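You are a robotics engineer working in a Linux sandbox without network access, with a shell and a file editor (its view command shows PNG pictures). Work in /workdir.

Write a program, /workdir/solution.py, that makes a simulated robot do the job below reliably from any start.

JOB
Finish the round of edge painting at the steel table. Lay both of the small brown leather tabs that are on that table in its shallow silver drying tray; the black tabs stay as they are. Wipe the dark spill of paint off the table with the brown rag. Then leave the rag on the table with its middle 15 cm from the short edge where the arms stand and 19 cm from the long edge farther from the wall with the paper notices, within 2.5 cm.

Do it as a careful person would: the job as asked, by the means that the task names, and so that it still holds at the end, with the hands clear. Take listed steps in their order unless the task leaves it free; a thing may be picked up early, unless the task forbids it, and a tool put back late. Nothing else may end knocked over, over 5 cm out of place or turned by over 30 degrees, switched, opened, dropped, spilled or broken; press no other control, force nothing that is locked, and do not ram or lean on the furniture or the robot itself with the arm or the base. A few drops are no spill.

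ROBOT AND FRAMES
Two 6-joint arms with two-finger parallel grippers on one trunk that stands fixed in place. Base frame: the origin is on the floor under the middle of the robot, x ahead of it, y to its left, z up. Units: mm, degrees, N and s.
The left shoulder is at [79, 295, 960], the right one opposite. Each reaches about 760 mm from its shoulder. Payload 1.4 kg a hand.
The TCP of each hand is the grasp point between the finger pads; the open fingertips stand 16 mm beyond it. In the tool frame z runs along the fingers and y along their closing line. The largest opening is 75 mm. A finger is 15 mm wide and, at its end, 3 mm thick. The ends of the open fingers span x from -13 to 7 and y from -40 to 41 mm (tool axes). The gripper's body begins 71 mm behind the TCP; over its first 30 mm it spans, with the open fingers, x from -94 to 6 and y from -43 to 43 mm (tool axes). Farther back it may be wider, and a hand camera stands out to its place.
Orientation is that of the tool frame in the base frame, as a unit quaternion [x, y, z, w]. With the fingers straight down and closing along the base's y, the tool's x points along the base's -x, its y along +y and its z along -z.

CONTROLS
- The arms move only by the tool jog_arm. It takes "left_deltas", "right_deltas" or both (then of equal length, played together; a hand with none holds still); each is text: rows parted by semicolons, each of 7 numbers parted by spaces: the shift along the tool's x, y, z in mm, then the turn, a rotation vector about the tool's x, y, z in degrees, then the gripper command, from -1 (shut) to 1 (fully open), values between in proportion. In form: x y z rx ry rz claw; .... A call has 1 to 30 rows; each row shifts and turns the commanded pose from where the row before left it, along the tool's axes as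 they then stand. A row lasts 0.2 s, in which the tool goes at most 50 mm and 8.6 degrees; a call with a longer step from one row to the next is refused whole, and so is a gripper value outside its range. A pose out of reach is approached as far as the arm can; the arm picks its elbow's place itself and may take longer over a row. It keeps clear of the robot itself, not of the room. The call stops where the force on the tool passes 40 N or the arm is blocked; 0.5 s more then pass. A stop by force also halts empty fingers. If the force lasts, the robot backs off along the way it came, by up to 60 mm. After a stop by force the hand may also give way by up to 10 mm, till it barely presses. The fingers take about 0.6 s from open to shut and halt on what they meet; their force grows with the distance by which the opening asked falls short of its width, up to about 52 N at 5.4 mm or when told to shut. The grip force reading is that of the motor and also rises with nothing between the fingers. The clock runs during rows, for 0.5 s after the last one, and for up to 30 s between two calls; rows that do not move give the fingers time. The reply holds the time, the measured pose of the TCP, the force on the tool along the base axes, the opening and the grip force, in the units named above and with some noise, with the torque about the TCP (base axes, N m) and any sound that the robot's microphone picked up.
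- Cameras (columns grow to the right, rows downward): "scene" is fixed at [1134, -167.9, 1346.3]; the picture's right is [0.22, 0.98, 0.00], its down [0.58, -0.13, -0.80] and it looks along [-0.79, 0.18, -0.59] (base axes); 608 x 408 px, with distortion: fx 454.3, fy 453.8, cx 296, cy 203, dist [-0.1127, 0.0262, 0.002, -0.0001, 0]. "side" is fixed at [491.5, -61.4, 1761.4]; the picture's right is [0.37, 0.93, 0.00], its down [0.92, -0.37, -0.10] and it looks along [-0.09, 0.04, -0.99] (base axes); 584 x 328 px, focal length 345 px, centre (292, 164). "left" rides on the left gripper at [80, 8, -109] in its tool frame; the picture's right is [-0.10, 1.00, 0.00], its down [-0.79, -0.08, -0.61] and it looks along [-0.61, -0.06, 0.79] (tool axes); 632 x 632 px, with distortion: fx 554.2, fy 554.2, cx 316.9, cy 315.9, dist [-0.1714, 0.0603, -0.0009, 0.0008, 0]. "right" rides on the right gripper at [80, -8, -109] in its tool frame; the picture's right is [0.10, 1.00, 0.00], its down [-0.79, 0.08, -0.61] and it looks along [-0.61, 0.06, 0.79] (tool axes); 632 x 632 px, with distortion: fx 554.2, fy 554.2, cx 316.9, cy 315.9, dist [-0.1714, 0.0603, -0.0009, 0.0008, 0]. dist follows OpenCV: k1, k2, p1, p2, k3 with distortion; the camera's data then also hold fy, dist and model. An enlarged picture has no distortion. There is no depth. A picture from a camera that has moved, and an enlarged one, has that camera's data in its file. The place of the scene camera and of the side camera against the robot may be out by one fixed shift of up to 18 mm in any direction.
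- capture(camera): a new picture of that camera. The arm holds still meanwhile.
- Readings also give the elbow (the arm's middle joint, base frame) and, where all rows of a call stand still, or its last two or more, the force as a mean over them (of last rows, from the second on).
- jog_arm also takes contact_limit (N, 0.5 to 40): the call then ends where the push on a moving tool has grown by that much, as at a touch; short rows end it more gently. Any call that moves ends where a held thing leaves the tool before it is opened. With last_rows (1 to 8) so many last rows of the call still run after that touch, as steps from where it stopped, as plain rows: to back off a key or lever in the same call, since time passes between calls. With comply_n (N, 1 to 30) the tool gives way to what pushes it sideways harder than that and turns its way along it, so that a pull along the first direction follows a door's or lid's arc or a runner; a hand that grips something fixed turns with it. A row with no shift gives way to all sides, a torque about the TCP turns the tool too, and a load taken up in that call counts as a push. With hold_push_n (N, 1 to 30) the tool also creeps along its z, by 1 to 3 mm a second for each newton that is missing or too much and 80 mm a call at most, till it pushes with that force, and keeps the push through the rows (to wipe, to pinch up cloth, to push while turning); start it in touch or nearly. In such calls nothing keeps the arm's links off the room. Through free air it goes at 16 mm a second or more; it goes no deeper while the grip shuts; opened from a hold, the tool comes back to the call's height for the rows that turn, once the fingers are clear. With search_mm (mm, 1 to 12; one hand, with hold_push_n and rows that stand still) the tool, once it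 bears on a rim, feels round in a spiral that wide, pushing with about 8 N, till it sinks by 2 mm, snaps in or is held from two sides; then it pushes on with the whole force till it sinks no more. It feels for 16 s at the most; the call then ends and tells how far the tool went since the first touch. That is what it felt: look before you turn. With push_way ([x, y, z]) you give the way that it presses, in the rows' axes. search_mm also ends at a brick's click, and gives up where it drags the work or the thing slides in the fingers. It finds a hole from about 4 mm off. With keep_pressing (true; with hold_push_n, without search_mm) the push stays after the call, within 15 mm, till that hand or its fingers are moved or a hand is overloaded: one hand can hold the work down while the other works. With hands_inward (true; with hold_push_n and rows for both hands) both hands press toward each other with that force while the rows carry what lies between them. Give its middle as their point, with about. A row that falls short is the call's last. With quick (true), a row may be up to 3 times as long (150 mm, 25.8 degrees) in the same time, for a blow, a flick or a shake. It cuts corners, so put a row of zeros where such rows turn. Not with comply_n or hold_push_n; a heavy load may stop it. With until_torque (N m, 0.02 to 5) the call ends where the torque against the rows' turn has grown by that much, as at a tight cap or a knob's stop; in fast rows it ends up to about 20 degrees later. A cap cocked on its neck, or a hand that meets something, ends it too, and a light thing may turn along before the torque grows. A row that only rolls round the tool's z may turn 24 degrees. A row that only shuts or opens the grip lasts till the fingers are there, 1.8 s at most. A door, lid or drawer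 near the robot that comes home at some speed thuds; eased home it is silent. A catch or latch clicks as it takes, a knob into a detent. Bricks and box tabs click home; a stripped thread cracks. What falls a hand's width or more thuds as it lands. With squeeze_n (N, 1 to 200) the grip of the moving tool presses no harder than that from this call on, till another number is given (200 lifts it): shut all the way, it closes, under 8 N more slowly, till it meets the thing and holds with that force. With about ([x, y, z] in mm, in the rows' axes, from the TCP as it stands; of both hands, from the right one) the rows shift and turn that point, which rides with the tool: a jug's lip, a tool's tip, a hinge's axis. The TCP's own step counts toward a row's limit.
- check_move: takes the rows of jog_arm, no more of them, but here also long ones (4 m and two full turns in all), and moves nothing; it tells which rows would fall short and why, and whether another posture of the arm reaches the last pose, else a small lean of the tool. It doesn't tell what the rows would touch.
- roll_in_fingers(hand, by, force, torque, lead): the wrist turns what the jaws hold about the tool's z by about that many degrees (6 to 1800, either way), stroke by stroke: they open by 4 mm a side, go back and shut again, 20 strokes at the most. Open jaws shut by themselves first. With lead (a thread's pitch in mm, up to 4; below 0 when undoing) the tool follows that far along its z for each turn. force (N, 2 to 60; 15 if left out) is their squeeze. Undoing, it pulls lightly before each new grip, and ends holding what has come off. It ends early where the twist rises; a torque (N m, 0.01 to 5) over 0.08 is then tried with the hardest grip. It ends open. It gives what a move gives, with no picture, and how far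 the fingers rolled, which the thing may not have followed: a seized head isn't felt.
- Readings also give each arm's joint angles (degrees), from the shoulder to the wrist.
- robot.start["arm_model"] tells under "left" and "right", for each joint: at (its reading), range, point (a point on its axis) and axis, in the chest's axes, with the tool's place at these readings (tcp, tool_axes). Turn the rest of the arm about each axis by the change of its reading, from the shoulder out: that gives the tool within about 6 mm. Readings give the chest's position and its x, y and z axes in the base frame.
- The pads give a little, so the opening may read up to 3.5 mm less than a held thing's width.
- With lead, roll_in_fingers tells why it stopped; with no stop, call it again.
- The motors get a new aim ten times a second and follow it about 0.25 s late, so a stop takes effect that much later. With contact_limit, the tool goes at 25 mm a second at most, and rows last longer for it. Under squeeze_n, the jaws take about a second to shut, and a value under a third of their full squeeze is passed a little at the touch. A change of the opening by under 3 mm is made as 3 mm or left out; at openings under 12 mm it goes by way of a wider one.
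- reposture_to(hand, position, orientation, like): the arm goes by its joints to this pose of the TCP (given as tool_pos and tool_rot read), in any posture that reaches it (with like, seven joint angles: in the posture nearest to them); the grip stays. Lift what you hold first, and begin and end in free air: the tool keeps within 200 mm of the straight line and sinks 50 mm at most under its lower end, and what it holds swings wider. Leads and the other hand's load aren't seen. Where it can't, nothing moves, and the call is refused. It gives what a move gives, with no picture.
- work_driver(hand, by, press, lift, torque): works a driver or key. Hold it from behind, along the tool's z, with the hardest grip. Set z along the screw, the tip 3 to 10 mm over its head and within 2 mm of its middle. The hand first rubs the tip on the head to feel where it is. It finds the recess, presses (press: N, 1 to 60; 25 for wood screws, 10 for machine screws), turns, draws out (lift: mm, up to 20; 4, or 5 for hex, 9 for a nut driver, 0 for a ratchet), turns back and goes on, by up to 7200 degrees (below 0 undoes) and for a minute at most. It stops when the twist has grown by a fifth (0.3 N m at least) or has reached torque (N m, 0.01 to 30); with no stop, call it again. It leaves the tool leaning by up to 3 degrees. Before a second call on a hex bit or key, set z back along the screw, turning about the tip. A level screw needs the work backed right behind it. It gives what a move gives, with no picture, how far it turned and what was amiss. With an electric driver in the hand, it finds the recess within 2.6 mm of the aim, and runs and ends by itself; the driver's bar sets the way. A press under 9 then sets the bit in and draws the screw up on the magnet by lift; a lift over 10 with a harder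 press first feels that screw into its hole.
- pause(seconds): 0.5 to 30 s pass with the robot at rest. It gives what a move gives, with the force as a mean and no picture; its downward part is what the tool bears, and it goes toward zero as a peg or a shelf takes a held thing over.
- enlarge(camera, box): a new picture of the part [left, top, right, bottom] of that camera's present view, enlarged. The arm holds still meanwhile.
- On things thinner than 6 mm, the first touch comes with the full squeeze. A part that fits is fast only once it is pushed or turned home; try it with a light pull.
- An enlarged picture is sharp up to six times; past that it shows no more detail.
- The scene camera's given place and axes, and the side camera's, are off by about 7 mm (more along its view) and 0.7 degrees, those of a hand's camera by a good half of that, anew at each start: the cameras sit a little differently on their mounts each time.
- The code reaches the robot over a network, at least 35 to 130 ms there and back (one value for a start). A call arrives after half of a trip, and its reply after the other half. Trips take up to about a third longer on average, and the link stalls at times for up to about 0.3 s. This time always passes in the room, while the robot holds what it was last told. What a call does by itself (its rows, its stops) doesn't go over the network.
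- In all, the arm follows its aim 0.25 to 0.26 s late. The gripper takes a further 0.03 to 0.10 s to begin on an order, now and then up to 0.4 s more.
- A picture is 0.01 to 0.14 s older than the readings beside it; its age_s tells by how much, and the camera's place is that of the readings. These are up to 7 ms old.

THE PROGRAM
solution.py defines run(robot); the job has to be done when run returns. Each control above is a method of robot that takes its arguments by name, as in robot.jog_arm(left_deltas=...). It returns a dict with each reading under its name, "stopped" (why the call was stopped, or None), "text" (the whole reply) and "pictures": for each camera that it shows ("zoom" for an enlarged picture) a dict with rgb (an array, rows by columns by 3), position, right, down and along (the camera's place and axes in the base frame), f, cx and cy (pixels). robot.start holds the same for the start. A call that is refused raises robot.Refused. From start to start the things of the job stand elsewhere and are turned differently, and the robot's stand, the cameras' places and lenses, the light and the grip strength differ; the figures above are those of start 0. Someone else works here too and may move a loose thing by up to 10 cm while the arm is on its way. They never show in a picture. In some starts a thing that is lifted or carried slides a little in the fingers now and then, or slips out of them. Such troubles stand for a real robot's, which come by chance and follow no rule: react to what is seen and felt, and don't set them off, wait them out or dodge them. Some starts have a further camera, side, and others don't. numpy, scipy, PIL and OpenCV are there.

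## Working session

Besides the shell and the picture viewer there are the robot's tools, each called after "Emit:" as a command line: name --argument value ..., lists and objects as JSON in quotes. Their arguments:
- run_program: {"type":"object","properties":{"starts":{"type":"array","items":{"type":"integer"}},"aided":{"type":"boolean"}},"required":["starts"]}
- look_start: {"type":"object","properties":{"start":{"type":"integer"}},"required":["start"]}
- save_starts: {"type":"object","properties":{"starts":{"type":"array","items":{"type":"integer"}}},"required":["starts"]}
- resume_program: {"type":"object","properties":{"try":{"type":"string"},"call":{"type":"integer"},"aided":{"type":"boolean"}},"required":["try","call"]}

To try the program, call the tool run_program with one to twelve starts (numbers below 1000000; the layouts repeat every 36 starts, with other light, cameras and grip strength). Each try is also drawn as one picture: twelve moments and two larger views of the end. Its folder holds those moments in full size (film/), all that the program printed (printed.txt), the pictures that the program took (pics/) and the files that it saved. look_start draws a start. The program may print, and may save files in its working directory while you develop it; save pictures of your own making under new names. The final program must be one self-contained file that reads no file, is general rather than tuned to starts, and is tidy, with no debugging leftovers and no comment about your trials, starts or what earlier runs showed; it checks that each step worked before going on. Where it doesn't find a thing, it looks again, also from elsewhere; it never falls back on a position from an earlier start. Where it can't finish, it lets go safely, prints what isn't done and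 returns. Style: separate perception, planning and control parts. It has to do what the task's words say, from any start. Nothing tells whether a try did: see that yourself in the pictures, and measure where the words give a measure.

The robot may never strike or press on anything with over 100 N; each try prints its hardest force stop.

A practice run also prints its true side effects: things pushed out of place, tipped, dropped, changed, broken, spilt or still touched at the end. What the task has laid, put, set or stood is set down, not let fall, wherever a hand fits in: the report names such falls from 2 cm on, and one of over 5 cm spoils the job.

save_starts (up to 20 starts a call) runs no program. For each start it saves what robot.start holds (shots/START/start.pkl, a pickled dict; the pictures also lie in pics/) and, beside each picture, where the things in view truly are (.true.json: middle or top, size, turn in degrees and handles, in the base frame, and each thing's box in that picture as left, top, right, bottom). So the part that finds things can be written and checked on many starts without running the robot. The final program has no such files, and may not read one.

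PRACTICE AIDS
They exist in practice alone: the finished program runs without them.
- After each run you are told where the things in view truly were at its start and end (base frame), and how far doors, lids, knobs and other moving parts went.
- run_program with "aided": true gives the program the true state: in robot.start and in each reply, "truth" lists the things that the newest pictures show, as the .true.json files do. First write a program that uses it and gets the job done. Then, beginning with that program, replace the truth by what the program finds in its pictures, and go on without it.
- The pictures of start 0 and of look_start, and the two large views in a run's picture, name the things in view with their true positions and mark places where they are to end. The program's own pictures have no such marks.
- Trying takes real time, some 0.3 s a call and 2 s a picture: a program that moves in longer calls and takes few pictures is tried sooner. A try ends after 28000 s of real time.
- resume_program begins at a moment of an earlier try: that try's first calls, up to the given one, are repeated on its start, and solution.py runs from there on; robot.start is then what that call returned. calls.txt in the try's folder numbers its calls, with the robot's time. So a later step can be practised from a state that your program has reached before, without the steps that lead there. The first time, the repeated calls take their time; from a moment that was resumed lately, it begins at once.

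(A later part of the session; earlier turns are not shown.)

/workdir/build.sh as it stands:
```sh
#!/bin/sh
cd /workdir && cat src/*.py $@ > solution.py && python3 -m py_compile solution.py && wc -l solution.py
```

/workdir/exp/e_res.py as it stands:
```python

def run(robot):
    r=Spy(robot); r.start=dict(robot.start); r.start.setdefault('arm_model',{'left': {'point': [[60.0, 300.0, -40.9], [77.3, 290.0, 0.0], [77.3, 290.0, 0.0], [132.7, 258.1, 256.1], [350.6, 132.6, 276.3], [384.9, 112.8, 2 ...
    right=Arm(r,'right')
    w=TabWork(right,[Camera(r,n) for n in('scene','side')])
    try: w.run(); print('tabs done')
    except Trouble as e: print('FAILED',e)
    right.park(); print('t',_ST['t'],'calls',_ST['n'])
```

```bash
cd /workdir; grep -v "set_gap\|travel\|find_tray\|survey\|tabs_in\|let_go" runs/034_start12/trace.txt | cut -c1-130 | sed -n '17,40p'
```

```text
[ 81  135.3] sink_to False right tip [ 601.6 -289.   765.3] lag [1.1 2.4 0.8] gap 14.3 lean 18
[ 88  143.4] sink_to True right tip [ 600.9 -288.3  755.2] lag [0.1 3.2 5.7] gap 15.1 lean 18
[106  153.7] fit_tab -> Flat([ 511.1 -134.5  760.7] yaw -25 tilt [  2.5 -20.9])
[110  156.3] choose_pinch Pinch(yaw 0 spot [0. 0.] gap 22.0 m -1.6 lean -12)
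[113  158.9] fit_tab -> Flat([ 509.5 -131.4  760.3] yaw -24 tilt [  2.2 -21.4])
[121  169.8] sink_to False right tip [ 508.5 -134.1  769. ] lag [-2.9 -0.4 -1.7] gap 21.0 lean 22
[123  169.8] fit_tab -> Flat([ 510.4 -131.7  759.5] yaw -24 tilt [  2.2 -21.4])
[123  169.8] is_over True [-0.6  0.1  9.9] Pinch(yaw 0 spot [0. 0.] gap 22.0 m 0.0 lean -12)
[137  183.4] sink_to True right tip [ 512.4 -129.6  756.3] lag [2.1 0.4 6.7] gap 21.0 lean 23
[137  183.4] reach_round tip [ 512.4 -129.6  756.3] lag [2.1 0.4 6.7] gap 21.0 lean 23
[141  189.1] is_brown_at -> True
[141  189.1] pick_up tip [ 504.  -135.6  780.4] lag [ -2.7   3.8 -11.5] gap 14.3 lean 23
[161  193.3] carry_over tip [ 664.1 -285.6  786.4] lag [-0.4  2.7 -1.5] gap 14.3 lean 36
[168  201.3] sink_to False right tip [ 665.  -285.4  764.5] lag [1.7 2.4 1.9] gap 14.3 lean 36
[174  207.8] sink_to True right tip [ 667.3 -285.5  758.5] lag [4.  2.6 8.3] gap 15.1 lean 37
```

```bash
cd /workdir; sed -i "s/^    try: w.run()/    w.likely_place=np.array([530.,-139,750]); w.COUNT=1\n    right.travel([(np.array([440.,40,900]),hand_rot(30))]); v=right.camera.look()\n    w.tabs_in_tray(); w.calibrate_camera(); lp=w.likely_place; w.likely_place=np.array([442.,-135,750]); w.find_loose_tab(); w.likely_place=lp\n    try: w.run()/" exp/e_res.py; ./build.sh exp/dev.py exp/e_res.py
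```

```text
1322 solution.py
```

Emit:
resume_program --try "runs/032_start12" --call 84 --aided true

```text
start 12: the program ran to its end; ended at 215 s after 229 calls; force stops 0; side effects: none; picture: runs/035_start12/film.png
truly, at the start (base frame, mm): leather tab middle [442.0, -135.0, 751.0], turned -90.0 degrees; drying tray middle [650.0, -295.0, 758.0], turned 0.0 degrees; leather tab middle [466.0, -58.0, 751.0], turned 145.0 degrees; wiping rag middle [486.0, 93.0, 760.0], its own corners [[407.0, 137.0, 759.0], [412.0, 41.0, 762.0], [560.0, 20.0, 757.0], [552.0, 113.0, 760.0]], 39% lying open; steel table top [980.0, 30.0, 750.0], turned -90.0 degrees; pink paint box flap middle [414.0, -202.0, 807.0], turned to -0.0 degrees (shut 0.0, open 115.0); leather tab middle [390.0, -118.0, 751.0], turned -58.0 degrees; leather tab middle [374.0, -43.0, 751.0], turned -88.0 degrees; edge paint box middle [410.0, -244.0, 788.0], turned -95.0 degrees; leather tab middle [396.0, -36.0, 751.0], turned -66.0 degrees; pink box roller middle [408.0, -274.0, 794.0], turned to 0.0 degrees (shut 0.0, open 360.0); leather tab middle [420.0, -47.0, 751.0], turned -68.0 degrees; leather tab middle [469.0, -146.0, 754.0], turned -45.0 degrees; leather tab middle [482.0, -126.0, 759.0], turned 2.0 degrees; leather tab middle [473.0, -132.0, 753.0], turned -13.0 degrees; leather tab middle [476.0, -102.0, 754.0], turned 37.0 degrees
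truly, at the end (base frame, mm): leather tab middle [442.0, -135.0, 751.0], turned -90.0 degrees; drying tray middle [650.0, -295.0, 758.0], turned 0.0 degrees; leather tab middle [603.0, -288.0, 753.0], turned 180.0 degrees; wiping rag middle [486.0, 93.0, 760.0], its own corners [[407.0, 137.0, 759.0], [412.0, 41.0, 762.0], [560.0, 20.0, 757.0], [552.0, 113.0, 760.0]], 39% lying open; steel table top [980.0, 30.0, 750.0], turned -90.0 degrees; pink box roller middle [408.0, -274.0, 794.0], turned to 0.0 degrees (shut 0.0, open 360.0); edge paint box middle [410.0, -244.0, 788.0], turned -95.0 degrees; pink paint box flap middle [414.0, -202.0, 807.0], turned to -0.0 degrees (shut 0.0, open 115.0); round bamboo stand middle [424.0, -249.0, 759.0], turned -90.0 degrees; leather tab middle [473.0, -171.0, 755.0], turned -55.0 degrees; leather tab middle [496.0, -192.0, 754.0], turned -36.0 degrees; leather tab middle [506.0, -198.0, 760.0], turned -2.0 degrees; leather tab middle [390.0, -118.0, 751.0], turned -58.0 degrees; leather tab middle [489.0, -177.0, 752.0], turned 15.0 degrees; leather tab middle [523.0, -206.0, 759.0], turned -22.0 degrees; leather tab middle [520.0, -206.0, 753.0], turned 17.0 degrees
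truly, parts that move: pink paint box flap turns from 0 (shut) to 115 (open) degrees: -0 at the start, -0 to -0 on the way, -0 at the end; pink box roller turns from 0 (shut) to 360 (open) degrees: 0 at the start, 0 to 0 on the way, 0 at the end
Tabs: a brown tab stood too steeply to be taken.
Tabs: a brown tab stood too steeply to be taken.
tabs done
t 215.2 calls 229
```

```bash
cd /workdir; grep -v "set_gap\|travel\|find_tray\|survey\|tabs_in\|let_go" runs/035_start12/trace.txt | cut -c1-130 | sed -n '4,30p'
```

```text
[ 35   88.7] fit_tab -> Flat([ 511.  -137.8  758.8] yaw -39 tilt [-2.  47.7])
[ 83  112.3] sink_to False right tip [ 515.9 -131.3  761.7] lag [ 1.1  2.2 -0.9] gap 0.0 lean 12
[ 84  114.5] choose_pinch TROUBLE a brown tab stood too steeply to be taken
[ 84  114.5] pick_up TROUBLE a brown tab stood too steeply to be taken
[101  125.1] fit_tab -> None
[110  131.2] fit_tab -> Flat([ 510.3 -161.8  761.5] yaw 23 tilt [-18.6  52. ])
[142  145.2] sink_to False right tip [ 496.8 -153.5  764.3] lag [-1.2  2.8 -3.2] gap 0.0 lean 6
[143  147.4] choose_pinch TROUBLE a brown tab stood too steeply to be taken
[143  147.4] pick_up TROUBLE a brown tab stood too steeply to be taken
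[161  157.6] fit_tab -> Flat([ 512.5 -160.8  759.6] yaw 35 tilt [5.8 3. ])
[169  160.2] choose_pinch Pinch(yaw 0 spot [0. 0.] gap 22.0 m -1.4 lean 6)
[172  163.6] fit_tab -> Flat([ 512.7 -160.2  759.1] yaw 35 tilt [5.7 2.7])
[179  172.9] sink_to False right tip [ 515.1 -157.9  770.4] lag [1.5 4.2 2.4] gap 22.7 lean 6
[181  172.9] fit_tab -> Flat([ 513.3 -161.4  758.2] yaw 35 tilt [5.7 2.7])
[181  172.9] is_over False [ 0.4  2.  11.9] Pinch(yaw 0 spot [0. 0.] gap 22.0 m 0.0 lean 6)
[187  179.1] sink_to False right tip [ 516.1 -159.9  759.3] lag [ 1.4  3.7 -3.2] gap 22.7 lean 6
[189  179.1] fit_tab -> Flat([ 513.2 -162.5  759. ] yaw 35 tilt [5.7 2.7])
[189  179.1] is_over True [ 0.8  0.4 -0. ] Pinch(yaw 0 spot [0. 0.] gap 22.0 m 0.0 lean 6)
[196  186.1] sink_to True right tip [ 518.4 -160.   755.8] lag [4.8 5.2 3.8] gap 22.7 lean 7
[196  186.1] reach_round tip [ 518.4 -160.   755.8] lag [4.8 5.2 3.8] gap 22.7 lean 7
[200  192.2] is_brown_at -> True
[200  192.2] pick_up tip [ 515.2 -160.   780.1] lag [ -2.2   1.2 -13.9] gap 14.3 lean 5
[211  195.3] carry_over tip [ 609.  -288.3  783.8] lag [ 1.4  1.8 -4.2] gap 14.3 lean 18
[216  201.5] sink_to False right tip [ 610.3 -288.4  764.3] lag [3.  1.8 1.4] gap 14.3 lean 18
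[220  206.1] sink_to True right tip [ 609.7 -287.9  757. ] lag [3.2 2.8 1.6] gap 15.1 lean 18
```

```bash
cd /workdir; ./build.sh exp/dev.py
```

```text
1311 solution.py
```

Emit:
run_program --starts '[23,24,25,26,27,28,29,30,31,32,33,34]'

```text
start 23: the program ran to its end; ended at 301 s after 322 calls; force stops 0; side effects: none; picture: runs/036_start23/film.png
truly, at the start (base frame, mm): leather tab middle [442.0, -85.0, 751.0], turned -90.0 degrees; drying tray middle [650.0, -245.0, 758.0], turned 0.0 degrees; leather tab middle [472.0, -15.0, 751.0], turned -90.0 degrees; wiping rag middle [486.0, 143.0, 760.0], its own corners [[407.0, 187.0, 759.0], [412.0, 91.0, 762.0], [560.0, 70.0, 757.0], [552.0, 163.0, 760.0]], 39% lying open; steel table top [980.0, 80.0, 750.0], turned -90.0 degrees; leather tab middle [397.0, 14.0, 751.0], turned -66.0 degrees; leather tab middle [374.0, 7.0, 751.0], turned -88.0 degrees; leather tab middle [420.0, 3.0, 751.0], turned -68.0 degrees; leather tab middle [489.0, 27.0, 751.0], turned -40.0 degrees; leather tab middle [497.0, 14.0, 753.0], turned -79.0 degrees; leather tab middle [549.0, 76.0, 751.0], turned -45.0 degrees; leather tab middle [520.0, 25.0, 752.0], turned 75.0 degrees; leather tab middle [532.0, 30.0, 754.0], turned 33.0 degrees; leather tab middle [515.0, 2.0, 751.0], turned -96.0 degrees; pink box roller middle [408.0, -224.0, 794.0], turned to 0.0 degrees (shut 0.0, open 360.0); leather tab middle [390.0, -68.0, 751.0], turned -58.0 degrees
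truly, at the end (base frame, mm): leather tab middle [682.0, -240.0, 753.0], turned -171.0 degrees; drying tray middle [648.0, -248.0, 758.0], turned -1.0 degrees; leather tab middle [607.0, -243.0, 753.0], turned -176.0 degrees; wiping rag middle [495.0, 275.0, 760.0], its own corners [[424.0, 324.0, 759.0], [419.0, 224.0, 759.0], [564.0, 202.0, 765.0], [563.0, 293.0, 759.0]], 40% lying open; steel table top [980.0, 80.0, 750.0], turned -90.0 degrees; pink box roller middle [408.0, -224.0, 794.0], turned to 0.0 degrees (shut 0.0, open 360.0); edge paint box middle [410.0, -194.0, 788.0], turned -95.0 degrees; round bamboo stand middle [424.0, -199.0, 759.0], turned -90.0 degrees; pink paint box flap middle [414.0, -152.0, 807.0], turned to -0.0 degrees (shut 0.0, open 115.0); leather tab middle [494.0, -137.0, 755.0], turned -35.0 degrees; leather tab middle [510.0, -144.0, 761.0], turned 11.0 degrees; leather tab middle [475.0, -118.0, 755.0], turned -63.0 degrees; leather tab middle [520.0, -153.0, 753.0], turned 18.0 degrees; leather tab middle [390.0, -68.0, 751.0], turned -58.0 degrees; leather tab middle [534.0, -164.0, 753.0], turned -29.0 degrees; leather tab middle [523.0, -146.0, 759.0], turned -12.0 degrees
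truly, parts that move: pink box roller turns from 0 (shut) to 360 (open) degrees: 0 at the start, 0 to 0 on the way, 0 at the end; pink paint box flap turns from 0 (shut) to 115 (open) degrees: -0 at the start, -0 to -0 on the way, -0 at the end
Done.
t 301.0 calls 322

start 24: the program ran to its end; ended at 295 s after 302 calls; force stops 0; side effects: none; picture: runs/036_start24/film.png
truly, at the start (base frame, mm): leather tab middle [442.0, -135.0, 751.0], turned -90.0 degrees; drying tray middle [650.0, -295.0, 758.0], turned 0.0 degrees; leather tab middle [472.0, -65.0, 751.0], turned -90.0 degrees; wiping rag middle [486.0, 93.0, 760.0], its own corners [[407.0, 137.0, 759.0], [412.0, 41.0, 762.0], [560.0, 20.0, 757.0], [552.0, 113.0, 760.0]], 39% lying open; steel table top [980.0, 30.0, 750.0], turned -90.0 degrees; pink paint box flap middle [414.0, -202.0, 807.0], turned to -0.0 degrees (shut 0.0, open 115.0); edge paint box middle [410.0, -244.0, 788.0], turned -95.0 degrees; leather tab middle [390.0, -118.0, 751.0], turned -58.0 degrees; pink box roller middle [408.0, -274.0, 794.0], turned to 0.0 degrees (shut 0.0, open 360.0); leather tab middle [469.0, -146.0, 754.0], turned -45.0 degrees; leather tab middle [482.0, -126.0, 759.0], turned 2.0 degrees; leather tab middle [475.0, -168.0, 755.0], turned -63.0 degrees; leather tab middle [473.0, -132.0, 753.0], turned -13.0 degrees; leather tab middle [479.0, -128.0, 755.0], turned -7.0 degrees; round bamboo stand middle [424.0, -249.0, 759.0], turned -90.0 degrees; leather tab middle [374.0, -43.0, 751.0], turned -88.0 degrees
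truly, at the end (base frame, mm): leather tab middle [696.0, -290.0, 753.0], turned 179.0 degrees; drying tray middle [652.0, -295.0, 758.0], turned 0.0 degrees; leather tab middle [619.0, -296.0, 753.0], turned -180.0 degrees; wiping rag middle [500.0, 222.0, 760.0], its own corners [[424.0, 265.0, 759.0], [427.0, 166.0, 762.0], [576.0, 154.0, 764.0], [566.0, 245.0, 759.0]], 40% lying open; steel table top [980.0, 30.0, 750.0], turned -90.0 degrees; pink box roller middle [408.0, -274.0, 794.0], turned to 0.0 degrees (shut 0.0, open 360.0); edge paint box middle [410.0, -244.0, 788.0], turned -95.0 degrees; pink paint box flap middle [414.0, -202.0, 807.0], turned to -0.0 degrees (shut 0.0, open 115.0); round bamboo stand middle [424.0, -249.0, 759.0], turned -90.0 degrees; leather tab middle [390.0, -118.0, 751.0], turned -58.0 degrees; leather tab middle [494.0, -187.0, 755.0], turned -34.0 degrees; leather tab middle [475.0, -168.0, 755.0], turned -62.0 degrees; leather tab middle [510.0, -194.0, 761.0], turned 11.0 degrees; leather tab middle [489.0, -173.0, 752.0], turned 10.0 degrees; leather tab middle [470.0, -147.0, 755.0], turned -45.0 degrees; leather tab middle [523.0, -196.0, 759.0], turned -12.0 degrees
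truly, parts that move: pink paint box flap turns from 0 (shut) to 115 (open) degrees: -0 at the start, -0 to -0 on the way, -0 at the end; pink box roller turns from 0 (shut) to 360 (open) degrees: 0 at the start, 0 to 0 on the way, 0 at the end
Done.
t 295.0 calls 302

start 25: the program ran to its end; ended at 318 s after 311 calls; force stops 0; side effects: none; picture: runs/036_start25/film.png
truly, at the start (base frame, mm): leather tab middle [392.0, -135.0, 751.0], turned -90.0 degrees; drying tray middle [600.0, -295.0, 758.0], turned 0.0 degrees; leather tab middle [422.0, -65.0, 751.0], turned -90.0 degrees; wiping rag middle [436.0, 93.0, 760.0], its own corners [[357.0, 137.0, 759.0], [362.0, 41.0, 762.0], [510.0, 20.0, 757.0], [502.0, 113.0, 760.0]], 39% lying open; steel table top [930.0, 30.0, 750.0], turned -90.0 degrees; pink paint box flap middle [364.0, -202.0, 807.0], turned to -0.0 degrees (shut 0.0, open 115.0); edge paint box middle [360.0, -244.0, 788.0], turned -95.0 degrees; pink box roller middle [358.0, -274.0, 794.0], turned to 0.0 degrees (shut 0.0, open 360.0); round bamboo stand middle [374.0, -249.0, 759.0], turned -90.0 degrees; leather tab middle [340.0, -118.0, 751.0], turned -58.0 degrees; leather tab middle [425.0, -168.0, 755.0], turned -63.0 degrees; leather tab middle [419.0, -146.0, 754.0], turned -45.0 degrees; leather tab middle [432.0, -126.0, 759.0], turned 2.0 degrees; leather tab middle [443.0, -149.0, 759.0], turned -43.0 degrees; leather tab middle [423.0, -132.0, 753.0], turned -13.0 degrees; leather tab middle [429.0, -128.0, 755.0], turned -7.0 degrees
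truly, at the end (base frame, mm): leather tab middle [629.0, -293.0, 753.0], turned -180.0 degrees; drying tray middle [600.0, -293.0, 758.0], turned 0.0 degrees; leather tab middle [558.0, -289.0, 753.0], turned -180.0 degrees; wiping rag middle [460.0, 216.0, 760.0], its own corners [[386.0, 263.0, 759.0], [386.0, 161.0, 760.0], [532.0, 143.0, 762.0], [528.0, 234.0, 759.0]], 41% lying open; steel table top [930.0, 30.0, 750.0], turned -90.0 degrees; pink box roller middle [358.0, -274.0, 794.0], turned to 0.0 degrees (shut 0.0, open 360.0); edge paint box middle [360.0, -244.0, 788.0], turned -95.0 degrees; pink paint box flap middle [364.0, -202.0, 807.0], turned to -0.0 degrees (shut 0.0, open 115.0); round bamboo stand middle [374.0, -249.0, 759.0], turned -90.0 degrees; leather tab middle [444.0, -187.0, 755.0], turned -35.0 degrees; leather tab middle [460.0, -194.0, 761.0], turned 11.0 degrees; leather tab middle [425.0, -168.0, 755.0], turned -63.0 degrees; leather tab middle [470.0, -203.0, 753.0], turned 18.0 degrees; leather tab middle [484.0, -214.0, 753.0], turned -30.0 degrees; leather tab middle [439.0, -173.0, 752.0], turned 10.0 degrees; leather tab middle [473.0, -196.0, 759.0], turned -12.0 degrees
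truly, parts that move: pink paint box flap turns from 0 (shut) to 115 (open) degrees: -0 at the start, -0 to -0 on the way, -0 at the end; pink box roller turns from 0 (shut) to 360 (open) degrees: 0 at the start, 0 to 0 on the way, 0 at the end
Done.
t 318.2 calls 311

start 26: the program ran to its end; ended at 283 s after 287 calls; force stops 0; side effects: none; picture: runs/036_start26/film.png
truly, at the start (base frame, mm): leather tab middle [392.0, -85.0, 751.0], turned -90.0 degrees; drying tray middle [600.0, -245.0, 758.0], turned 0.0 degrees; leather tab middle [422.0, -15.0, 751.0], turned -90.0 degrees; wiping rag middle [436.0, 143.0, 760.0], its own corners [[357.0, 187.0, 759.0], [362.0, 91.0, 762.0], [510.0, 70.0, 757.0], [502.0, 163.0, 760.0]], 39% lying open; steel table top [930.0, 80.0, 750.0], turned -90.0 degrees; pink paint box flap middle [364.0, -152.0, 807.0], turned to -0.0 degrees (shut 0.0, open 115.0); edge paint box middle [360.0, -194.0, 788.0], turned -95.0 degrees; pink box roller middle [358.0, -224.0, 794.0], turned to 0.0 degrees (shut 0.0, open 360.0); round bamboo stand middle [374.0, -199.0, 759.0], turned -90.0 degrees; leather tab middle [425.0, -118.0, 755.0], turned -63.0 degrees; leather tab middle [419.0, -96.0, 754.0], turned -45.0 degrees; leather tab middle [444.0, -136.0, 755.0], turned -35.0 degrees; leather tab middle [460.0, -144.0, 761.0], turned 11.0 degrees; leather tab middle [439.0, -123.0, 752.0], turned 10.0 degrees; leather tab middle [443.0, -99.0, 759.0], turned -43.0 degrees; leather tab middle [434.0, -106.0, 752.0], turned 20.0 degrees
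truly, at the end (base frame, mm): leather tab middle [624.0, -259.0, 753.0], turned -81.0 degrees; drying tray middle [602.0, -253.0, 758.0], turned 0.0 degrees; leather tab middle [559.0, -257.0, 753.0], turned -169.0 degrees; wiping rag middle [445.0, 270.0, 760.0], its own corners [[371.0, 320.0, 760.0], [371.0, 218.0, 760.0], [515.0, 198.0, 765.0], [511.0, 289.0, 759.0]], 40% lying open; steel table top [930.0, 80.0, 750.0], turned -90.0 degrees; pink box roller middle [358.0, -224.0, 794.0], turned to 0.0 degrees (shut 0.0, open 360.0); edge paint box middle [360.0, -194.0, 788.0], turned -95.0 degrees; round bamboo stand middle [374.0, -199.0, 759.0], turned -90.0 degrees; pink paint box flap middle [364.0, -152.0, 807.0], turned to -0.0 degrees (shut 0.0, open 115.0); leather tab middle [444.0, -137.0, 755.0], turned -35.0 degrees; leather tab middle [460.0, -144.0, 761.0], turned 11.0 degrees; leather tab middle [470.0, -153.0, 753.0], turned 18.0 degrees; leather tab middle [484.0, -164.0, 753.0], turned -30.0 degrees; leather tab middle [425.0, -118.0, 755.0], turned -63.0 degrees; leather tab middle [473.0, -146.0, 759.0], turned -12.0 degrees; leather tab middle [439.0, -123.0, 752.0], turned 10.0 degrees
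truly, parts that move: pink paint box flap turns from 0 (shut) to 115 (open) degrees: -0 at the start, -0 to -0 on the way, -0 at the end; pink box roller turns from 0 (shut) to 360 (open) degrees: 0 at the start, 0 to 0 on the way, 0 at the end
Done.
t 283.2 calls 287

start 27: the program ran to its end; ended at 291 s after 309 calls; force stops 0; side effects: none; picture: runs/036_start27/film.png
truly, at the start (base frame, mm): leather tab middle [392.0, -135.0, 751.0], turned -90.0 degrees; drying tray middle [600.0, -295.0, 758.0], turned 0.0 degrees; leather tab middle [422.0, -65.0, 751.0], turned -90.0 degrees; wiping rag middle [436.0, 93.0, 760.0], its own corners [[357.0, 137.0, 759.0], [362.0, 41.0, 762.0], [510.0, 20.0, 757.0], [502.0, 113.0, 760.0]], 39% lying open; steel table top [930.0, 30.0, 750.0], turned -90.0 degrees; pink paint box flap middle [364.0, -202.0, 807.0], turned to -0.0 degrees (shut 0.0, open 115.0); edge paint box middle [360.0, -244.0, 788.0], turned -95.0 degrees; pink box roller middle [358.0, -274.0, 794.0], turned to 0.0 degrees (shut 0.0, open 360.0); leather tab middle [340.0, -118.0, 751.0], turned -58.0 degrees; leather tab middle [419.0, -146.0, 754.0], turned -45.0 degrees; leather tab middle [425.0, -168.0, 755.0], turned -63.0 degrees; leather tab middle [432.0, -126.0, 759.0], turned 2.0 degrees; leather tab middle [429.0, -128.0, 755.0], turned -7.0 degrees; leather tab middle [423.0, -132.0, 753.0], turned -13.0 degrees; leather tab middle [443.0, -149.0, 759.0], turned -43.0 degrees; leather tab middle [441.0, -145.0, 756.0], turned 31.0 degrees
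truly, at the end (base frame, mm): leather tab middle [630.0, -291.0, 753.0], turned -178.0 degrees; drying tray middle [600.0, -295.0, 758.0], turned 0.0 degrees; leather tab middle [560.0, -281.0, 753.0], turned -178.0 degrees; wiping rag middle [450.0, 220.0, 760.0], its own corners [[378.0, 268.0, 759.0], [374.0, 167.0, 759.0], [520.0, 148.0, 764.0], [518.0, 239.0, 759.0]], 40% lying open; steel table top [930.0, 30.0, 750.0], turned -90.0 degrees; pink box roller middle [358.0, -274.0, 794.0], turned to 0.0 degrees (shut 0.0, open 360.0); edge paint box middle [360.0, -244.0, 788.0], turned -95.0 degrees; pink paint box flap middle [364.0, -202.0, 807.0], turned to -0.0 degrees (shut 0.0, open 115.0); round bamboo stand middle [374.0, -249.0, 759.0], turned -90.0 degrees; leather tab middle [444.0, -187.0, 755.0], turned -33.0 degrees; leather tab middle [460.0, -194.0, 761.0], turned 11.0 degrees; leather tab middle [424.0, -169.0, 755.0], turned -59.0 degrees; leather tab middle [484.0, -214.0, 753.0], turned -30.0 degrees; leather tab middle [439.0, -173.0, 752.0], turned 10.0 degrees; leather tab middle [473.0, -196.0, 759.0], turned -12.0 degrees; leather tab middle [340.0, -118.0, 751.0], turned -58.0 degrees
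truly, parts that move: pink paint box flap turns from 0 (shut) to 115 (open) degrees: -0 at the start, -0 to -0 on the way, -0 at the end; pink box roller turns from 0 (shut) to 360 (open) degrees: 0 at the start, 0 to 0 on the way, 0 at the end
Done.
t 291.0 calls 309

start 28: the program ran to its end; ended at 279 s after 291 calls; force stops 0; side effects: none; picture: runs/036_start28/film.png
truly, at the start (base frame, mm): leather tab middle [392.0, -85.0, 751.0], turned -90.0 degrees; drying tray middle [600.0, -245.0, 758.0], turned 0.0 degrees; leather tab middle [422.0, -15.0, 751.0], turned -90.0 degrees; wiping rag middle [436.0, 143.0, 760.0], its own corners [[357.0, 187.0, 759.0], [362.0, 91.0, 762.0], [510.0, 70.0, 757.0], [502.0, 163.0, 760.0]], 39% lying open; pink paint box flap middle [364.0, -152.0, 807.0], turned to -0.0 degrees (shut 0.0, open 115.0); edge paint box middle [360.0, -194.0, 788.0], turned -95.0 degrees; pink box roller middle [358.0, -224.0, 794.0], turned to 0.0 degrees (shut 0.0, open 360.0); round bamboo stand middle [374.0, -199.0, 759.0], turned -90.0 degrees; leather tab middle [425.0, -118.0, 755.0], turned -63.0 degrees; leather tab middle [419.0, -96.0, 754.0], turned -45.0 degrees; leather tab middle [444.0, -136.0, 755.0], turned -35.0 degrees; leather tab middle [443.0, -99.0, 759.0], turned -43.0 degrees; leather tab middle [439.0, -123.0, 752.0], turned 10.0 degrees; leather tab middle [460.0, -144.0, 761.0], turned 11.0 degrees; leather tab middle [434.0, -106.0, 752.0], turned 20.0 degrees; leather tab middle [432.0, -76.0, 759.0], turned 2.0 degrees
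truly, at the end (base frame, mm): leather tab middle [617.0, -234.0, 753.0], turned 176.0 degrees; drying tray middle [600.0, -245.0, 758.0], turned 0.0 degrees; leather tab middle [556.0, -238.0, 753.0], turned -175.0 degrees; wiping rag middle [448.0, 277.0, 760.0], its own corners [[375.0, 324.0, 759.0], [374.0, 225.0, 763.0], [521.0, 207.0, 766.0], [515.0, 298.0, 759.0]], 40% lying open; steel table top [930.0, 80.0, 750.0], turned -90.0 degrees; pink box roller middle [358.0, -224.0, 794.0], turned to 0.0 degrees (shut 0.0, open 360.0); edge paint box middle [360.0, -194.0, 788.0], turned -95.0 degrees; round bamboo stand middle [374.0, -199.0, 759.0], turned -90.0 degrees; pink paint box flap middle [364.0, -152.0, 807.0], turned to -0.0 degrees (shut 0.0, open 115.0); leather tab middle [444.0, -137.0, 755.0], turned -35.0 degrees; leather tab middle [460.0, -144.0, 761.0], turned 11.0 degrees; leather tab middle [470.0, -153.0, 753.0], turned 18.0 degrees; leather tab middle [484.0, -164.0, 753.0], turned -30.0 degrees; leather tab middle [425.0, -118.0, 755.0], turned -63.0 degrees; leather tab middle [473.0, -146.0, 759.0], turned -12.0 degrees; leather tab middle [475.0, -136.0, 755.0], turned -127.0 degrees
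truly, parts that move: pink paint box flap turns from 0 (shut) to 115 (open) degrees: -0 at the start, -0 to -0 on the way, -0 at the end; pink box roller turns from 0 (shut) to 360 (open) degrees: 0 at the start, 0 to 0 on the way, 0 at the end
Done.
t 279.3 calls 291

start 29: the program ran to its end; ended at 306 s after 294 calls; force stops 0; side effects: none; picture: runs/036_start29/film.png
truly, at the start (base frame, mm): leather tab middle [392.0, -135.0, 751.0], turned -90.0 degrees; drying tray middle [600.0, -295.0, 758.0], turned 0.0 degrees; leather tab middle [422.0, -65.0, 751.0], turned -90.0 degrees; wiping rag middle [436.0, 93.0, 760.0], its own corners [[357.0, 137.0, 759.0], [362.0, 41.0, 762.0], [510.0, 20.0, 757.0], [502.0, 113.0, 760.0]], 39% lying open; steel table top [930.0, 30.0, 750.0], turned -90.0 degrees; pink paint box flap middle [364.0, -202.0, 807.0], turned to -0.0 degrees (shut 0.0, open 115.0); edge paint box middle [360.0, -244.0, 788.0], turned -95.0 degrees; pink box roller middle [358.0, -274.0, 794.0], turned to 0.0 degrees (shut 0.0, open 360.0); leather tab middle [340.0, -118.0, 751.0], turned -58.0 degrees; leather tab middle [324.0, -43.0, 751.0], turned -88.0 degrees; round bamboo stand middle [374.0, -249.0, 759.0], turned -90.0 degrees; leather tab middle [419.0, -146.0, 754.0], turned -45.0 degrees; leather tab middle [499.0, 26.0, 751.0], turned -45.0 degrees; leather tab middle [432.0, -126.0, 759.0], turned 2.0 degrees; leather tab middle [425.0, -168.0, 755.0], turned -63.0 degrees; leather tab middle [423.0, -132.0, 753.0], turned -13.0 degrees
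truly, at the end (base frame, mm): leather tab middle [629.0, -297.0, 753.0], turned -98.0 degrees; drying tray middle [600.0, -303.0, 758.0], turned 0.0 degrees; leather tab middle [565.0, -308.0, 753.0], turned 179.0 degrees; wiping rag middle [449.0, 218.0, 760.0], its own corners [[377.0, 268.0, 759.0], [372.0, 168.0, 762.0], [516.0, 144.0, 765.0], [516.0, 235.0, 759.0]], 40% lying open; steel table top [930.0, 30.0, 750.0], turned -90.0 degrees; pink box roller middle [358.0, -274.0, 794.0], turned to 0.0 degrees (shut 0.0, open 360.0); edge paint box middle [360.0, -244.0, 788.0], turned -95.0 degrees; pink paint box flap middle [364.0, -202.0, 807.0], turned to -0.0 degrees (shut 0.0, open 115.0); round bamboo stand middle [374.0, -249.0, 759.0], turned -90.0 degrees; leather tab middle [444.0, -187.0, 755.0], turned -35.0 degrees; leather tab middle [460.0, -194.0, 761.0], turned 11.0 degrees; leather tab middle [425.0, -168.0, 755.0], turned -63.0 degrees; leather tab middle [470.0, -203.0, 753.0], turned 18.0 degrees; leather tab middle [439.0, -173.0, 752.0], turned 10.0 degrees; leather tab middle [484.0, -214.0, 753.0], turned -30.0 degrees; leather tab middle [473.0, -196.0, 759.0], turned -12.0 degrees
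truly, parts that move: pink paint box flap turns from 0 (shut) to 115 (open) degrees: -0 at the start, -0 to -0 on the way, -0 at the end; pink box roller turns from 0 (shut) to 360 (open) degrees: 0 at the start, 0 to 0 on the way, 0 at the end
Done.
t 305.6 calls 294

start 30: the program ran to its end; ended at 291 s after 303 calls; force stops 0; side effects: none; picture: runs/036_start30/film.png
truly, at the start (base frame, mm): leather tab middle [392.0, -85.0, 751.0], turned -90.0 degrees; drying tray middle [600.0, -245.0, 758.0], turned 0.0 degrees; leather tab middle [422.0, -15.0, 751.0], turned -90.0 degrees; wiping rag middle [436.0, 143.0, 760.0], its own corners [[357.0, 187.0, 759.0], [362.0, 91.0, 762.0], [510.0, 70.0, 757.0], [502.0, 163.0, 760.0]], 39% lying open; steel table top [930.0, 80.0, 750.0], turned -90.0 degrees; pink paint box flap middle [364.0, -152.0, 807.0], turned to -0.0 degrees (shut 0.0, open 115.0); leather tab middle [340.0, -68.0, 751.0], turned -58.0 degrees; leather tab middle [324.0, 7.0, 751.0], turned -88.0 degrees; edge paint box middle [360.0, -194.0, 788.0], turned -95.0 degrees; leather tab middle [347.0, 14.0, 751.0], turned -66.0 degrees; pink box roller middle [358.0, -224.0, 794.0], turned to 0.0 degrees (shut 0.0, open 360.0); leather tab middle [370.0, 3.0, 751.0], turned -68.0 degrees; leather tab middle [419.0, -96.0, 754.0], turned -45.0 degrees; leather tab middle [432.0, -76.0, 759.0], turned 2.0 degrees; leather tab middle [423.0, -82.0, 753.0], turned -13.0 degrees; leather tab middle [426.0, -52.0, 754.0], turned 37.0 degrees
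truly, at the end (base frame, mm): leather tab middle [631.0, -242.0, 753.0], turned -172.0 degrees; drying tray middle [588.0, -253.0, 758.0], turned 0.0 degrees; leather tab middle [555.0, -250.0, 753.0], turned -173.0 degrees; wiping rag middle [446.0, 273.0, 760.0], its own corners [[374.0, 324.0, 759.0], [369.0, 223.0, 759.0], [514.0, 198.0, 764.0], [514.0, 289.0, 759.0]], 40% lying open; steel table top [930.0, 80.0, 750.0], turned -90.0 degrees; pink box roller middle [358.0, -224.0, 794.0], turned to 0.0 degrees (shut 0.0, open 360.0); edge paint box middle [360.0, -194.0, 788.0], turned -95.0 degrees; round bamboo stand middle [374.0, -199.0, 759.0], turned -90.0 degrees; pink paint box flap middle [364.0, -152.0, 807.0], turned to -0.0 degrees (shut 0.0, open 115.0); leather tab middle [444.0, -137.0, 755.0], turned -35.0 degrees; leather tab middle [460.0, -144.0, 761.0], turned 11.0 degrees; leather tab middle [470.0, -153.0, 753.0], turned 18.0 degrees; leather tab middle [484.0, -164.0, 753.0], turned -30.0 degrees; leather tab middle [425.0, -118.0, 755.0], turned -63.0 degrees; leather tab middle [473.0, -146.0, 759.0], turned -12.0 degrees; leather tab middle [475.0, -136.0, 755.0], turned -127.0 degrees
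truly, parts that move: pink paint box flap turns from 0 (shut) to 115 (open) degrees: -0 at the start, -0 to -0 on the way, -0 at the end; pink box roller turns from 0 (shut) to 360 (open) degrees: 0 at the start, 0 to 0 on the way, 0 at the end
Done.
t 290.7 calls 303

start 31: the program ran to its end; ended at 304 s after 314 calls; force stops 0; side effects: none; picture: runs/036_start31/film.png
truly, at the start (base frame, mm): leather tab middle [392.0, -85.0, 751.0], turned -90.0 degrees; drying tray middle [600.0, -245.0, 758.0], turned 0.0 degrees; leather tab middle [422.0, -15.0, 751.0], turned -90.0 degrees; wiping rag middle [436.0, 143.0, 760.0], its own corners [[357.0, 187.0, 759.0], [362.0, 91.0, 762.0], [510.0, 70.0, 757.0], [502.0, 163.0, 760.0]], 39% lying open; steel table top [930.0, 80.0, 750.0], turned -90.0 degrees; pink paint box flap middle [364.0, -152.0, 807.0], turned to -0.0 degrees (shut 0.0, open 115.0); edge paint box middle [360.0, -194.0, 788.0], turned -95.0 degrees; pink box roller middle [358.0, -224.0, 794.0], turned to 0.0 degrees (shut 0.0, open 360.0); leather tab middle [340.0, -68.0, 751.0], turned -58.0 degrees; round bamboo stand middle [374.0, -199.0, 759.0], turned -90.0 degrees; leather tab middle [419.0, -96.0, 754.0], turned -45.0 degrees; leather tab middle [425.0, -118.0, 755.0], turned -63.0 degrees; leather tab middle [432.0, -76.0, 759.0], turned 2.0 degrees; leather tab middle [423.0, -82.0, 753.0], turned -13.0 degrees; leather tab middle [324.0, 7.0, 751.0], turned -88.0 degrees; leather tab middle [429.0, -78.0, 755.0], turned -7.0 degrees
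truly, at the end (base frame, mm): leather tab middle [615.0, -236.0, 753.0], turned -176.0 degrees; drying tray middle [597.0, -234.0, 758.0], turned 0.0 degrees; leather tab middle [553.0, -241.0, 753.0], turned -173.0 degrees; wiping rag middle [443.0, 279.0, 760.0], its own corners [[369.0, 329.0, 759.0], [368.0, 228.0, 762.0], [516.0, 206.0, 761.0], [507.0, 298.0, 758.0]], 40% lying open; steel table top [930.0, 80.0, 750.0], turned -90.0 degrees; pink box roller middle [358.0, -224.0, 794.0], turned to 0.0 degrees (shut 0.0, open 360.0); edge paint box middle [360.0, -194.0, 788.0], turned -95.0 degrees; round bamboo stand middle [374.0, -199.0, 759.0], turned -90.0 degrees; pink paint box flap middle [364.0, -152.0, 807.0], turned to -0.0 degrees (shut 0.0, open 115.0); leather tab middle [444.0, -138.0, 755.0], turned -35.0 degrees; leather tab middle [460.0, -144.0, 761.0], turned 11.0 degrees; leather tab middle [470.0, -153.0, 753.0], turned 18.0 degrees; leather tab middle [484.0, -164.0, 753.0], turned -29.0 degrees; leather tab middle [425.0, -119.0, 755.0], turned -61.0 degrees; leather tab middle [473.0, -146.0, 759.0], turned -12.0 degrees; leather tab middle [439.0, -123.0, 752.0], turned 10.0 degrees
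truly, parts that move: pink paint box flap turns from 0 (shut) to 115 (open) degrees: -0 at the start, -0 to -0 on the way, -0 at the end; pink box roller turns from 0 (shut) to 360 (open) degrees: 0 at the start, 0 to 0 on the way, 0 at the end
Done.
t 303.6 calls 314

start 32: the program ran to its end; ended at 364 s after 375 calls; force stops 0; side effects: none; picture: runs/036_start32/film.png
truly, at the start (base frame, mm): leather tab middle [392.0, -85.0, 751.0], turned -90.0 degrees; drying tray middle [600.0, -245.0, 758.0], turned 0.0 degrees; leather tab middle [422.0, -15.0, 751.0], turned -90.0 degrees; wiping rag middle [436.0, 143.0, 760.0], its own corners [[357.0, 187.0, 759.0], [362.0, 91.0, 762.0], [510.0, 70.0, 757.0], [502.0, 163.0, 760.0]], 39% lying open; steel table top [930.0, 80.0, 750.0], turned -90.0 degrees; pink paint box flap middle [364.0, -152.0, 807.0], turned to -0.0 degrees (shut 0.0, open 115.0); leather tab middle [340.0, -68.0, 751.0], turned -58.0 degrees; edge paint box middle [360.0, -194.0, 788.0], turned -95.0 degrees; pink box roller middle [358.0, -224.0, 794.0], turned to 0.0 degrees (shut 0.0, open 360.0); leather tab middle [324.0, 7.0, 751.0], turned -88.0 degrees; leather tab middle [419.0, -96.0, 754.0], turned -45.0 degrees; leather tab middle [432.0, -76.0, 759.0], turned 2.0 degrees; leather tab middle [423.0, -82.0, 753.0], turned -13.0 degrees; leather tab middle [370.0, 3.0, 751.0], turned -68.0 degrees; leather tab middle [429.0, -78.0, 755.0], turned -7.0 degrees; leather tab middle [347.0, 14.0, 751.0], turned -66.0 degrees
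truly, at the end (base frame, mm): leather tab middle [615.0, -241.0, 753.0], turned -176.0 degrees; drying tray middle [600.0, -245.0, 758.0], turned 0.0 degrees; leather tab middle [554.0, -243.0, 753.0], turned -175.0 degrees; wiping rag middle [446.0, 274.0, 760.0], its own corners [[372.0, 320.0, 759.0], [373.0, 219.0, 757.0], [520.0, 205.0, 762.0], [514.0, 297.0, 759.0]], 40% lying open; steel table top [930.0, 80.0, 750.0], turned -90.0 degrees; pink box roller middle [358.0, -224.0, 794.0], turned to 0.0 degrees (shut 0.0, open 360.0); edge paint box middle [360.0, -194.0, 788.0], turned -95.0 degrees; round bamboo stand middle [374.0, -199.0, 759.0], turned -90.0 degrees; pink paint box flap middle [364.0, -152.0, 807.0], turned to -0.0 degrees (shut 0.0, open 115.0); leather tab middle [444.0, -137.0, 755.0], turned -34.0 degrees; leather tab middle [460.0, -144.0, 761.0], turned 11.0 degrees; leather tab middle [470.0, -153.0, 753.0], turned 18.0 degrees; leather tab middle [484.0, -164.0, 753.0], turned -29.0 degrees; leather tab middle [425.0, -118.0, 755.0], turned -63.0 degrees; leather tab middle [473.0, -146.0, 759.0], turned -12.0 degrees; leather tab middle [439.0, -123.0, 752.0], turned 10.0 degrees
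truly, parts that move: pink paint box flap turns from 0 (shut) to 115 (open) degrees: -0 at the start, -0 to -0 on the way, -0 at the end; pink box roller turns from 0 (shut) to 360 (open) degrees: 0 at the start, 0 to 0 on the way, 0 at the end
Tabs: the tab slipped out of the fingers.
Done.
t 363.9 calls 375

start 33: the program ran to its end; ended at 282 s after 297 calls; force stops 0; side effects: none; picture: runs/036_start33/film.png
truly, at the start (base frame, mm): leather tab middle [392.0, -85.0, 751.0], turned -90.0 degrees; drying tray middle [600.0, -245.0, 758.0], turned 0.0 degrees; leather tab middle [422.0, -15.0, 751.0], turned -90.0 degrees; wiping rag middle [436.0, 143.0, 760.0], its own corners [[357.0, 187.0, 759.0], [362.0, 91.0, 762.0], [510.0, 70.0, 757.0], [502.0, 163.0, 760.0]], 39% lying open; steel table top [930.0, 80.0, 750.0], turned -90.0 degrees; pink paint box flap middle [364.0, -152.0, 807.0], turned to -0.0 degrees (shut 0.0, open 115.0); edge paint box middle [360.0, -194.0, 788.0], turned -95.0 degrees; pink box roller middle [358.0, -224.0, 794.0], turned to 0.0 degrees (shut 0.0, open 360.0); round bamboo stand middle [374.0, -199.0, 759.0], turned -90.0 degrees; leather tab middle [425.0, -118.0, 755.0], turned -63.0 degrees; leather tab middle [419.0, -96.0, 754.0], turned -45.0 degrees; leather tab middle [444.0, -136.0, 755.0], turned -35.0 degrees; leather tab middle [460.0, -144.0, 761.0], turned 11.0 degrees; leather tab middle [443.0, -99.0, 759.0], turned -43.0 degrees; leather tab middle [439.0, -123.0, 752.0], turned 10.0 degrees; leather tab middle [434.0, -106.0, 752.0], turned 20.0 degrees
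truly, at the end (base frame, mm): leather tab middle [626.0, -247.0, 753.0], turned -86.0 degrees; drying tray middle [601.0, -251.0, 758.0], turned 0.0 degrees; leather tab middle [563.0, -256.0, 753.0], turned -175.0 degrees; wiping rag middle [450.0, 270.0, 760.0], its own corners [[374.0, 316.0, 759.0], [378.0, 216.0, 761.0], [523.0, 200.0, 762.0], [515.0, 292.0, 759.0]], 40% lying open; steel table top [930.0, 80.0, 750.0], turned -90.0 degrees; pink box roller middle [358.0, -224.0, 794.0], turned to 0.0 degrees (shut 0.0, open 360.0); edge paint box middle [360.0, -194.0, 788.0], turned -95.0 degrees; round bamboo stand middle [374.0, -199.0, 759.0], turned -90.0 degrees; pink paint box flap middle [364.0, -152.0, 807.0], turned to -0.0 degrees (shut 0.0, open 115.0); leather tab middle [444.0, -137.0, 755.0], turned -35.0 degrees; leather tab middle [460.0, -144.0, 761.0], turned 11.0 degrees; leather tab middle [470.0, -153.0, 753.0], turned 18.0 degrees; leather tab middle [484.0, -164.0, 753.0], turned -30.0 degrees; leather tab middle [425.0, -118.0, 755.0], turned -63.0 degrees; leather tab middle [473.0, -146.0, 759.0], turned -12.0 degrees; leather tab middle [439.0, -123.0, 752.0], turned 10.0 degrees
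truly, parts that move: pink paint box flap turns from 0 (shut) to 115 (open) degrees: -0 at the start, -0 to -0 on the way, -0 at the end; pink box roller turns from 0 (shut) to 360 (open) degrees: 0 at the start, 0 to 0 on the way, 0 at the end
Done.
t 282.3 calls 297

start 34: the program ran to its end; ended at 297 s after 293 calls; force stops 0; side effects: none; picture: runs/036_start34/film.png
truly, at the start (base frame, mm): leather tab middle [392.0, -85.0, 751.0], turned -90.0 degrees; drying tray middle [600.0, -245.0, 758.0], turned 0.0 degrees; leather tab middle [422.0, -15.0, 751.0], turned -90.0 degrees; wiping rag middle [436.0, 143.0, 760.0], its own corners [[357.0, 187.0, 759.0], [362.0, 91.0, 762.0], [510.0, 70.0, 757.0], [502.0, 163.0, 760.0]], 39% lying open; steel table top [930.0, 80.0, 750.0], turned -90.0 degrees; pink paint box flap middle [364.0, -152.0, 807.0], turned to -0.0 degrees (shut 0.0, open 115.0); edge paint box middle [360.0, -194.0, 788.0], turned -95.0 degrees; pink box roller middle [358.0, -224.0, 794.0], turned to 0.0 degrees (shut 0.0, open 360.0); leather tab middle [340.0, -68.0, 751.0], turned -58.0 degrees; round bamboo stand middle [374.0, -199.0, 759.0], turned -90.0 degrees; leather tab middle [419.0, -96.0, 754.0], turned -45.0 degrees; leather tab middle [425.0, -118.0, 755.0], turned -63.0 degrees; leather tab middle [432.0, -76.0, 759.0], turned 2.0 degrees; leather tab middle [423.0, -82.0, 753.0], turned -13.0 degrees; leather tab middle [429.0, -78.0, 755.0], turned -7.0 degrees; leather tab middle [443.0, -99.0, 759.0], turned -43.0 degrees
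truly, at the end (base frame, mm): leather tab middle [626.0, -245.0, 753.0], turned -173.0 degrees; drying tray middle [600.0, -245.0, 758.0], turned 0.0 degrees; leather tab middle [559.0, -245.0, 753.0], turned -173.0 degrees; wiping rag middle [447.0, 280.0, 760.0], its own corners [[372.0, 329.0, 759.0], [374.0, 227.0, 759.0], [518.0, 208.0, 762.0], [513.0, 300.0, 759.0]], 40% lying open; steel table top [930.0, 80.0, 750.0], turned -90.0 degrees; pink box roller middle [358.0, -224.0, 794.0], turned to 0.0 degrees (shut 0.0, open 360.0); edge paint box middle [360.0, -194.0, 788.0], turned -95.0 degrees; round bamboo stand middle [374.0, -199.0, 759.0], turned -90.0 degrees; pink paint box flap middle [364.0, -152.0, 807.0], turned to -0.0 degrees (shut 0.0, open 115.0); leather tab middle [444.0, -137.0, 755.0], turned -35.0 degrees; leather tab middle [460.0, -144.0, 761.0], turned 11.0 degrees; leather tab middle [470.0, -153.0, 753.0], turned 18.0 degrees; leather tab middle [484.0, -164.0, 753.0], turned -30.0 degrees; leather tab middle [425.0, -118.0, 755.0], turned -63.0 degrees; leather tab middle [473.0, -146.0, 759.0], turned -12.0 degrees; leather tab middle [439.0, -123.0, 752.0], turned 10.0 degrees
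truly, parts that move: pink paint box flap turns from 0 (shut) to 115 (open) degrees: -0 at the start, -0 to -0 on the way, -0 at the end; pink box roller turns from 0 (shut) to 360 (open) degrees: 0 at the start, 0 to 0 on the way, 0 at the end
Done.
t 296.9 calls 293
```

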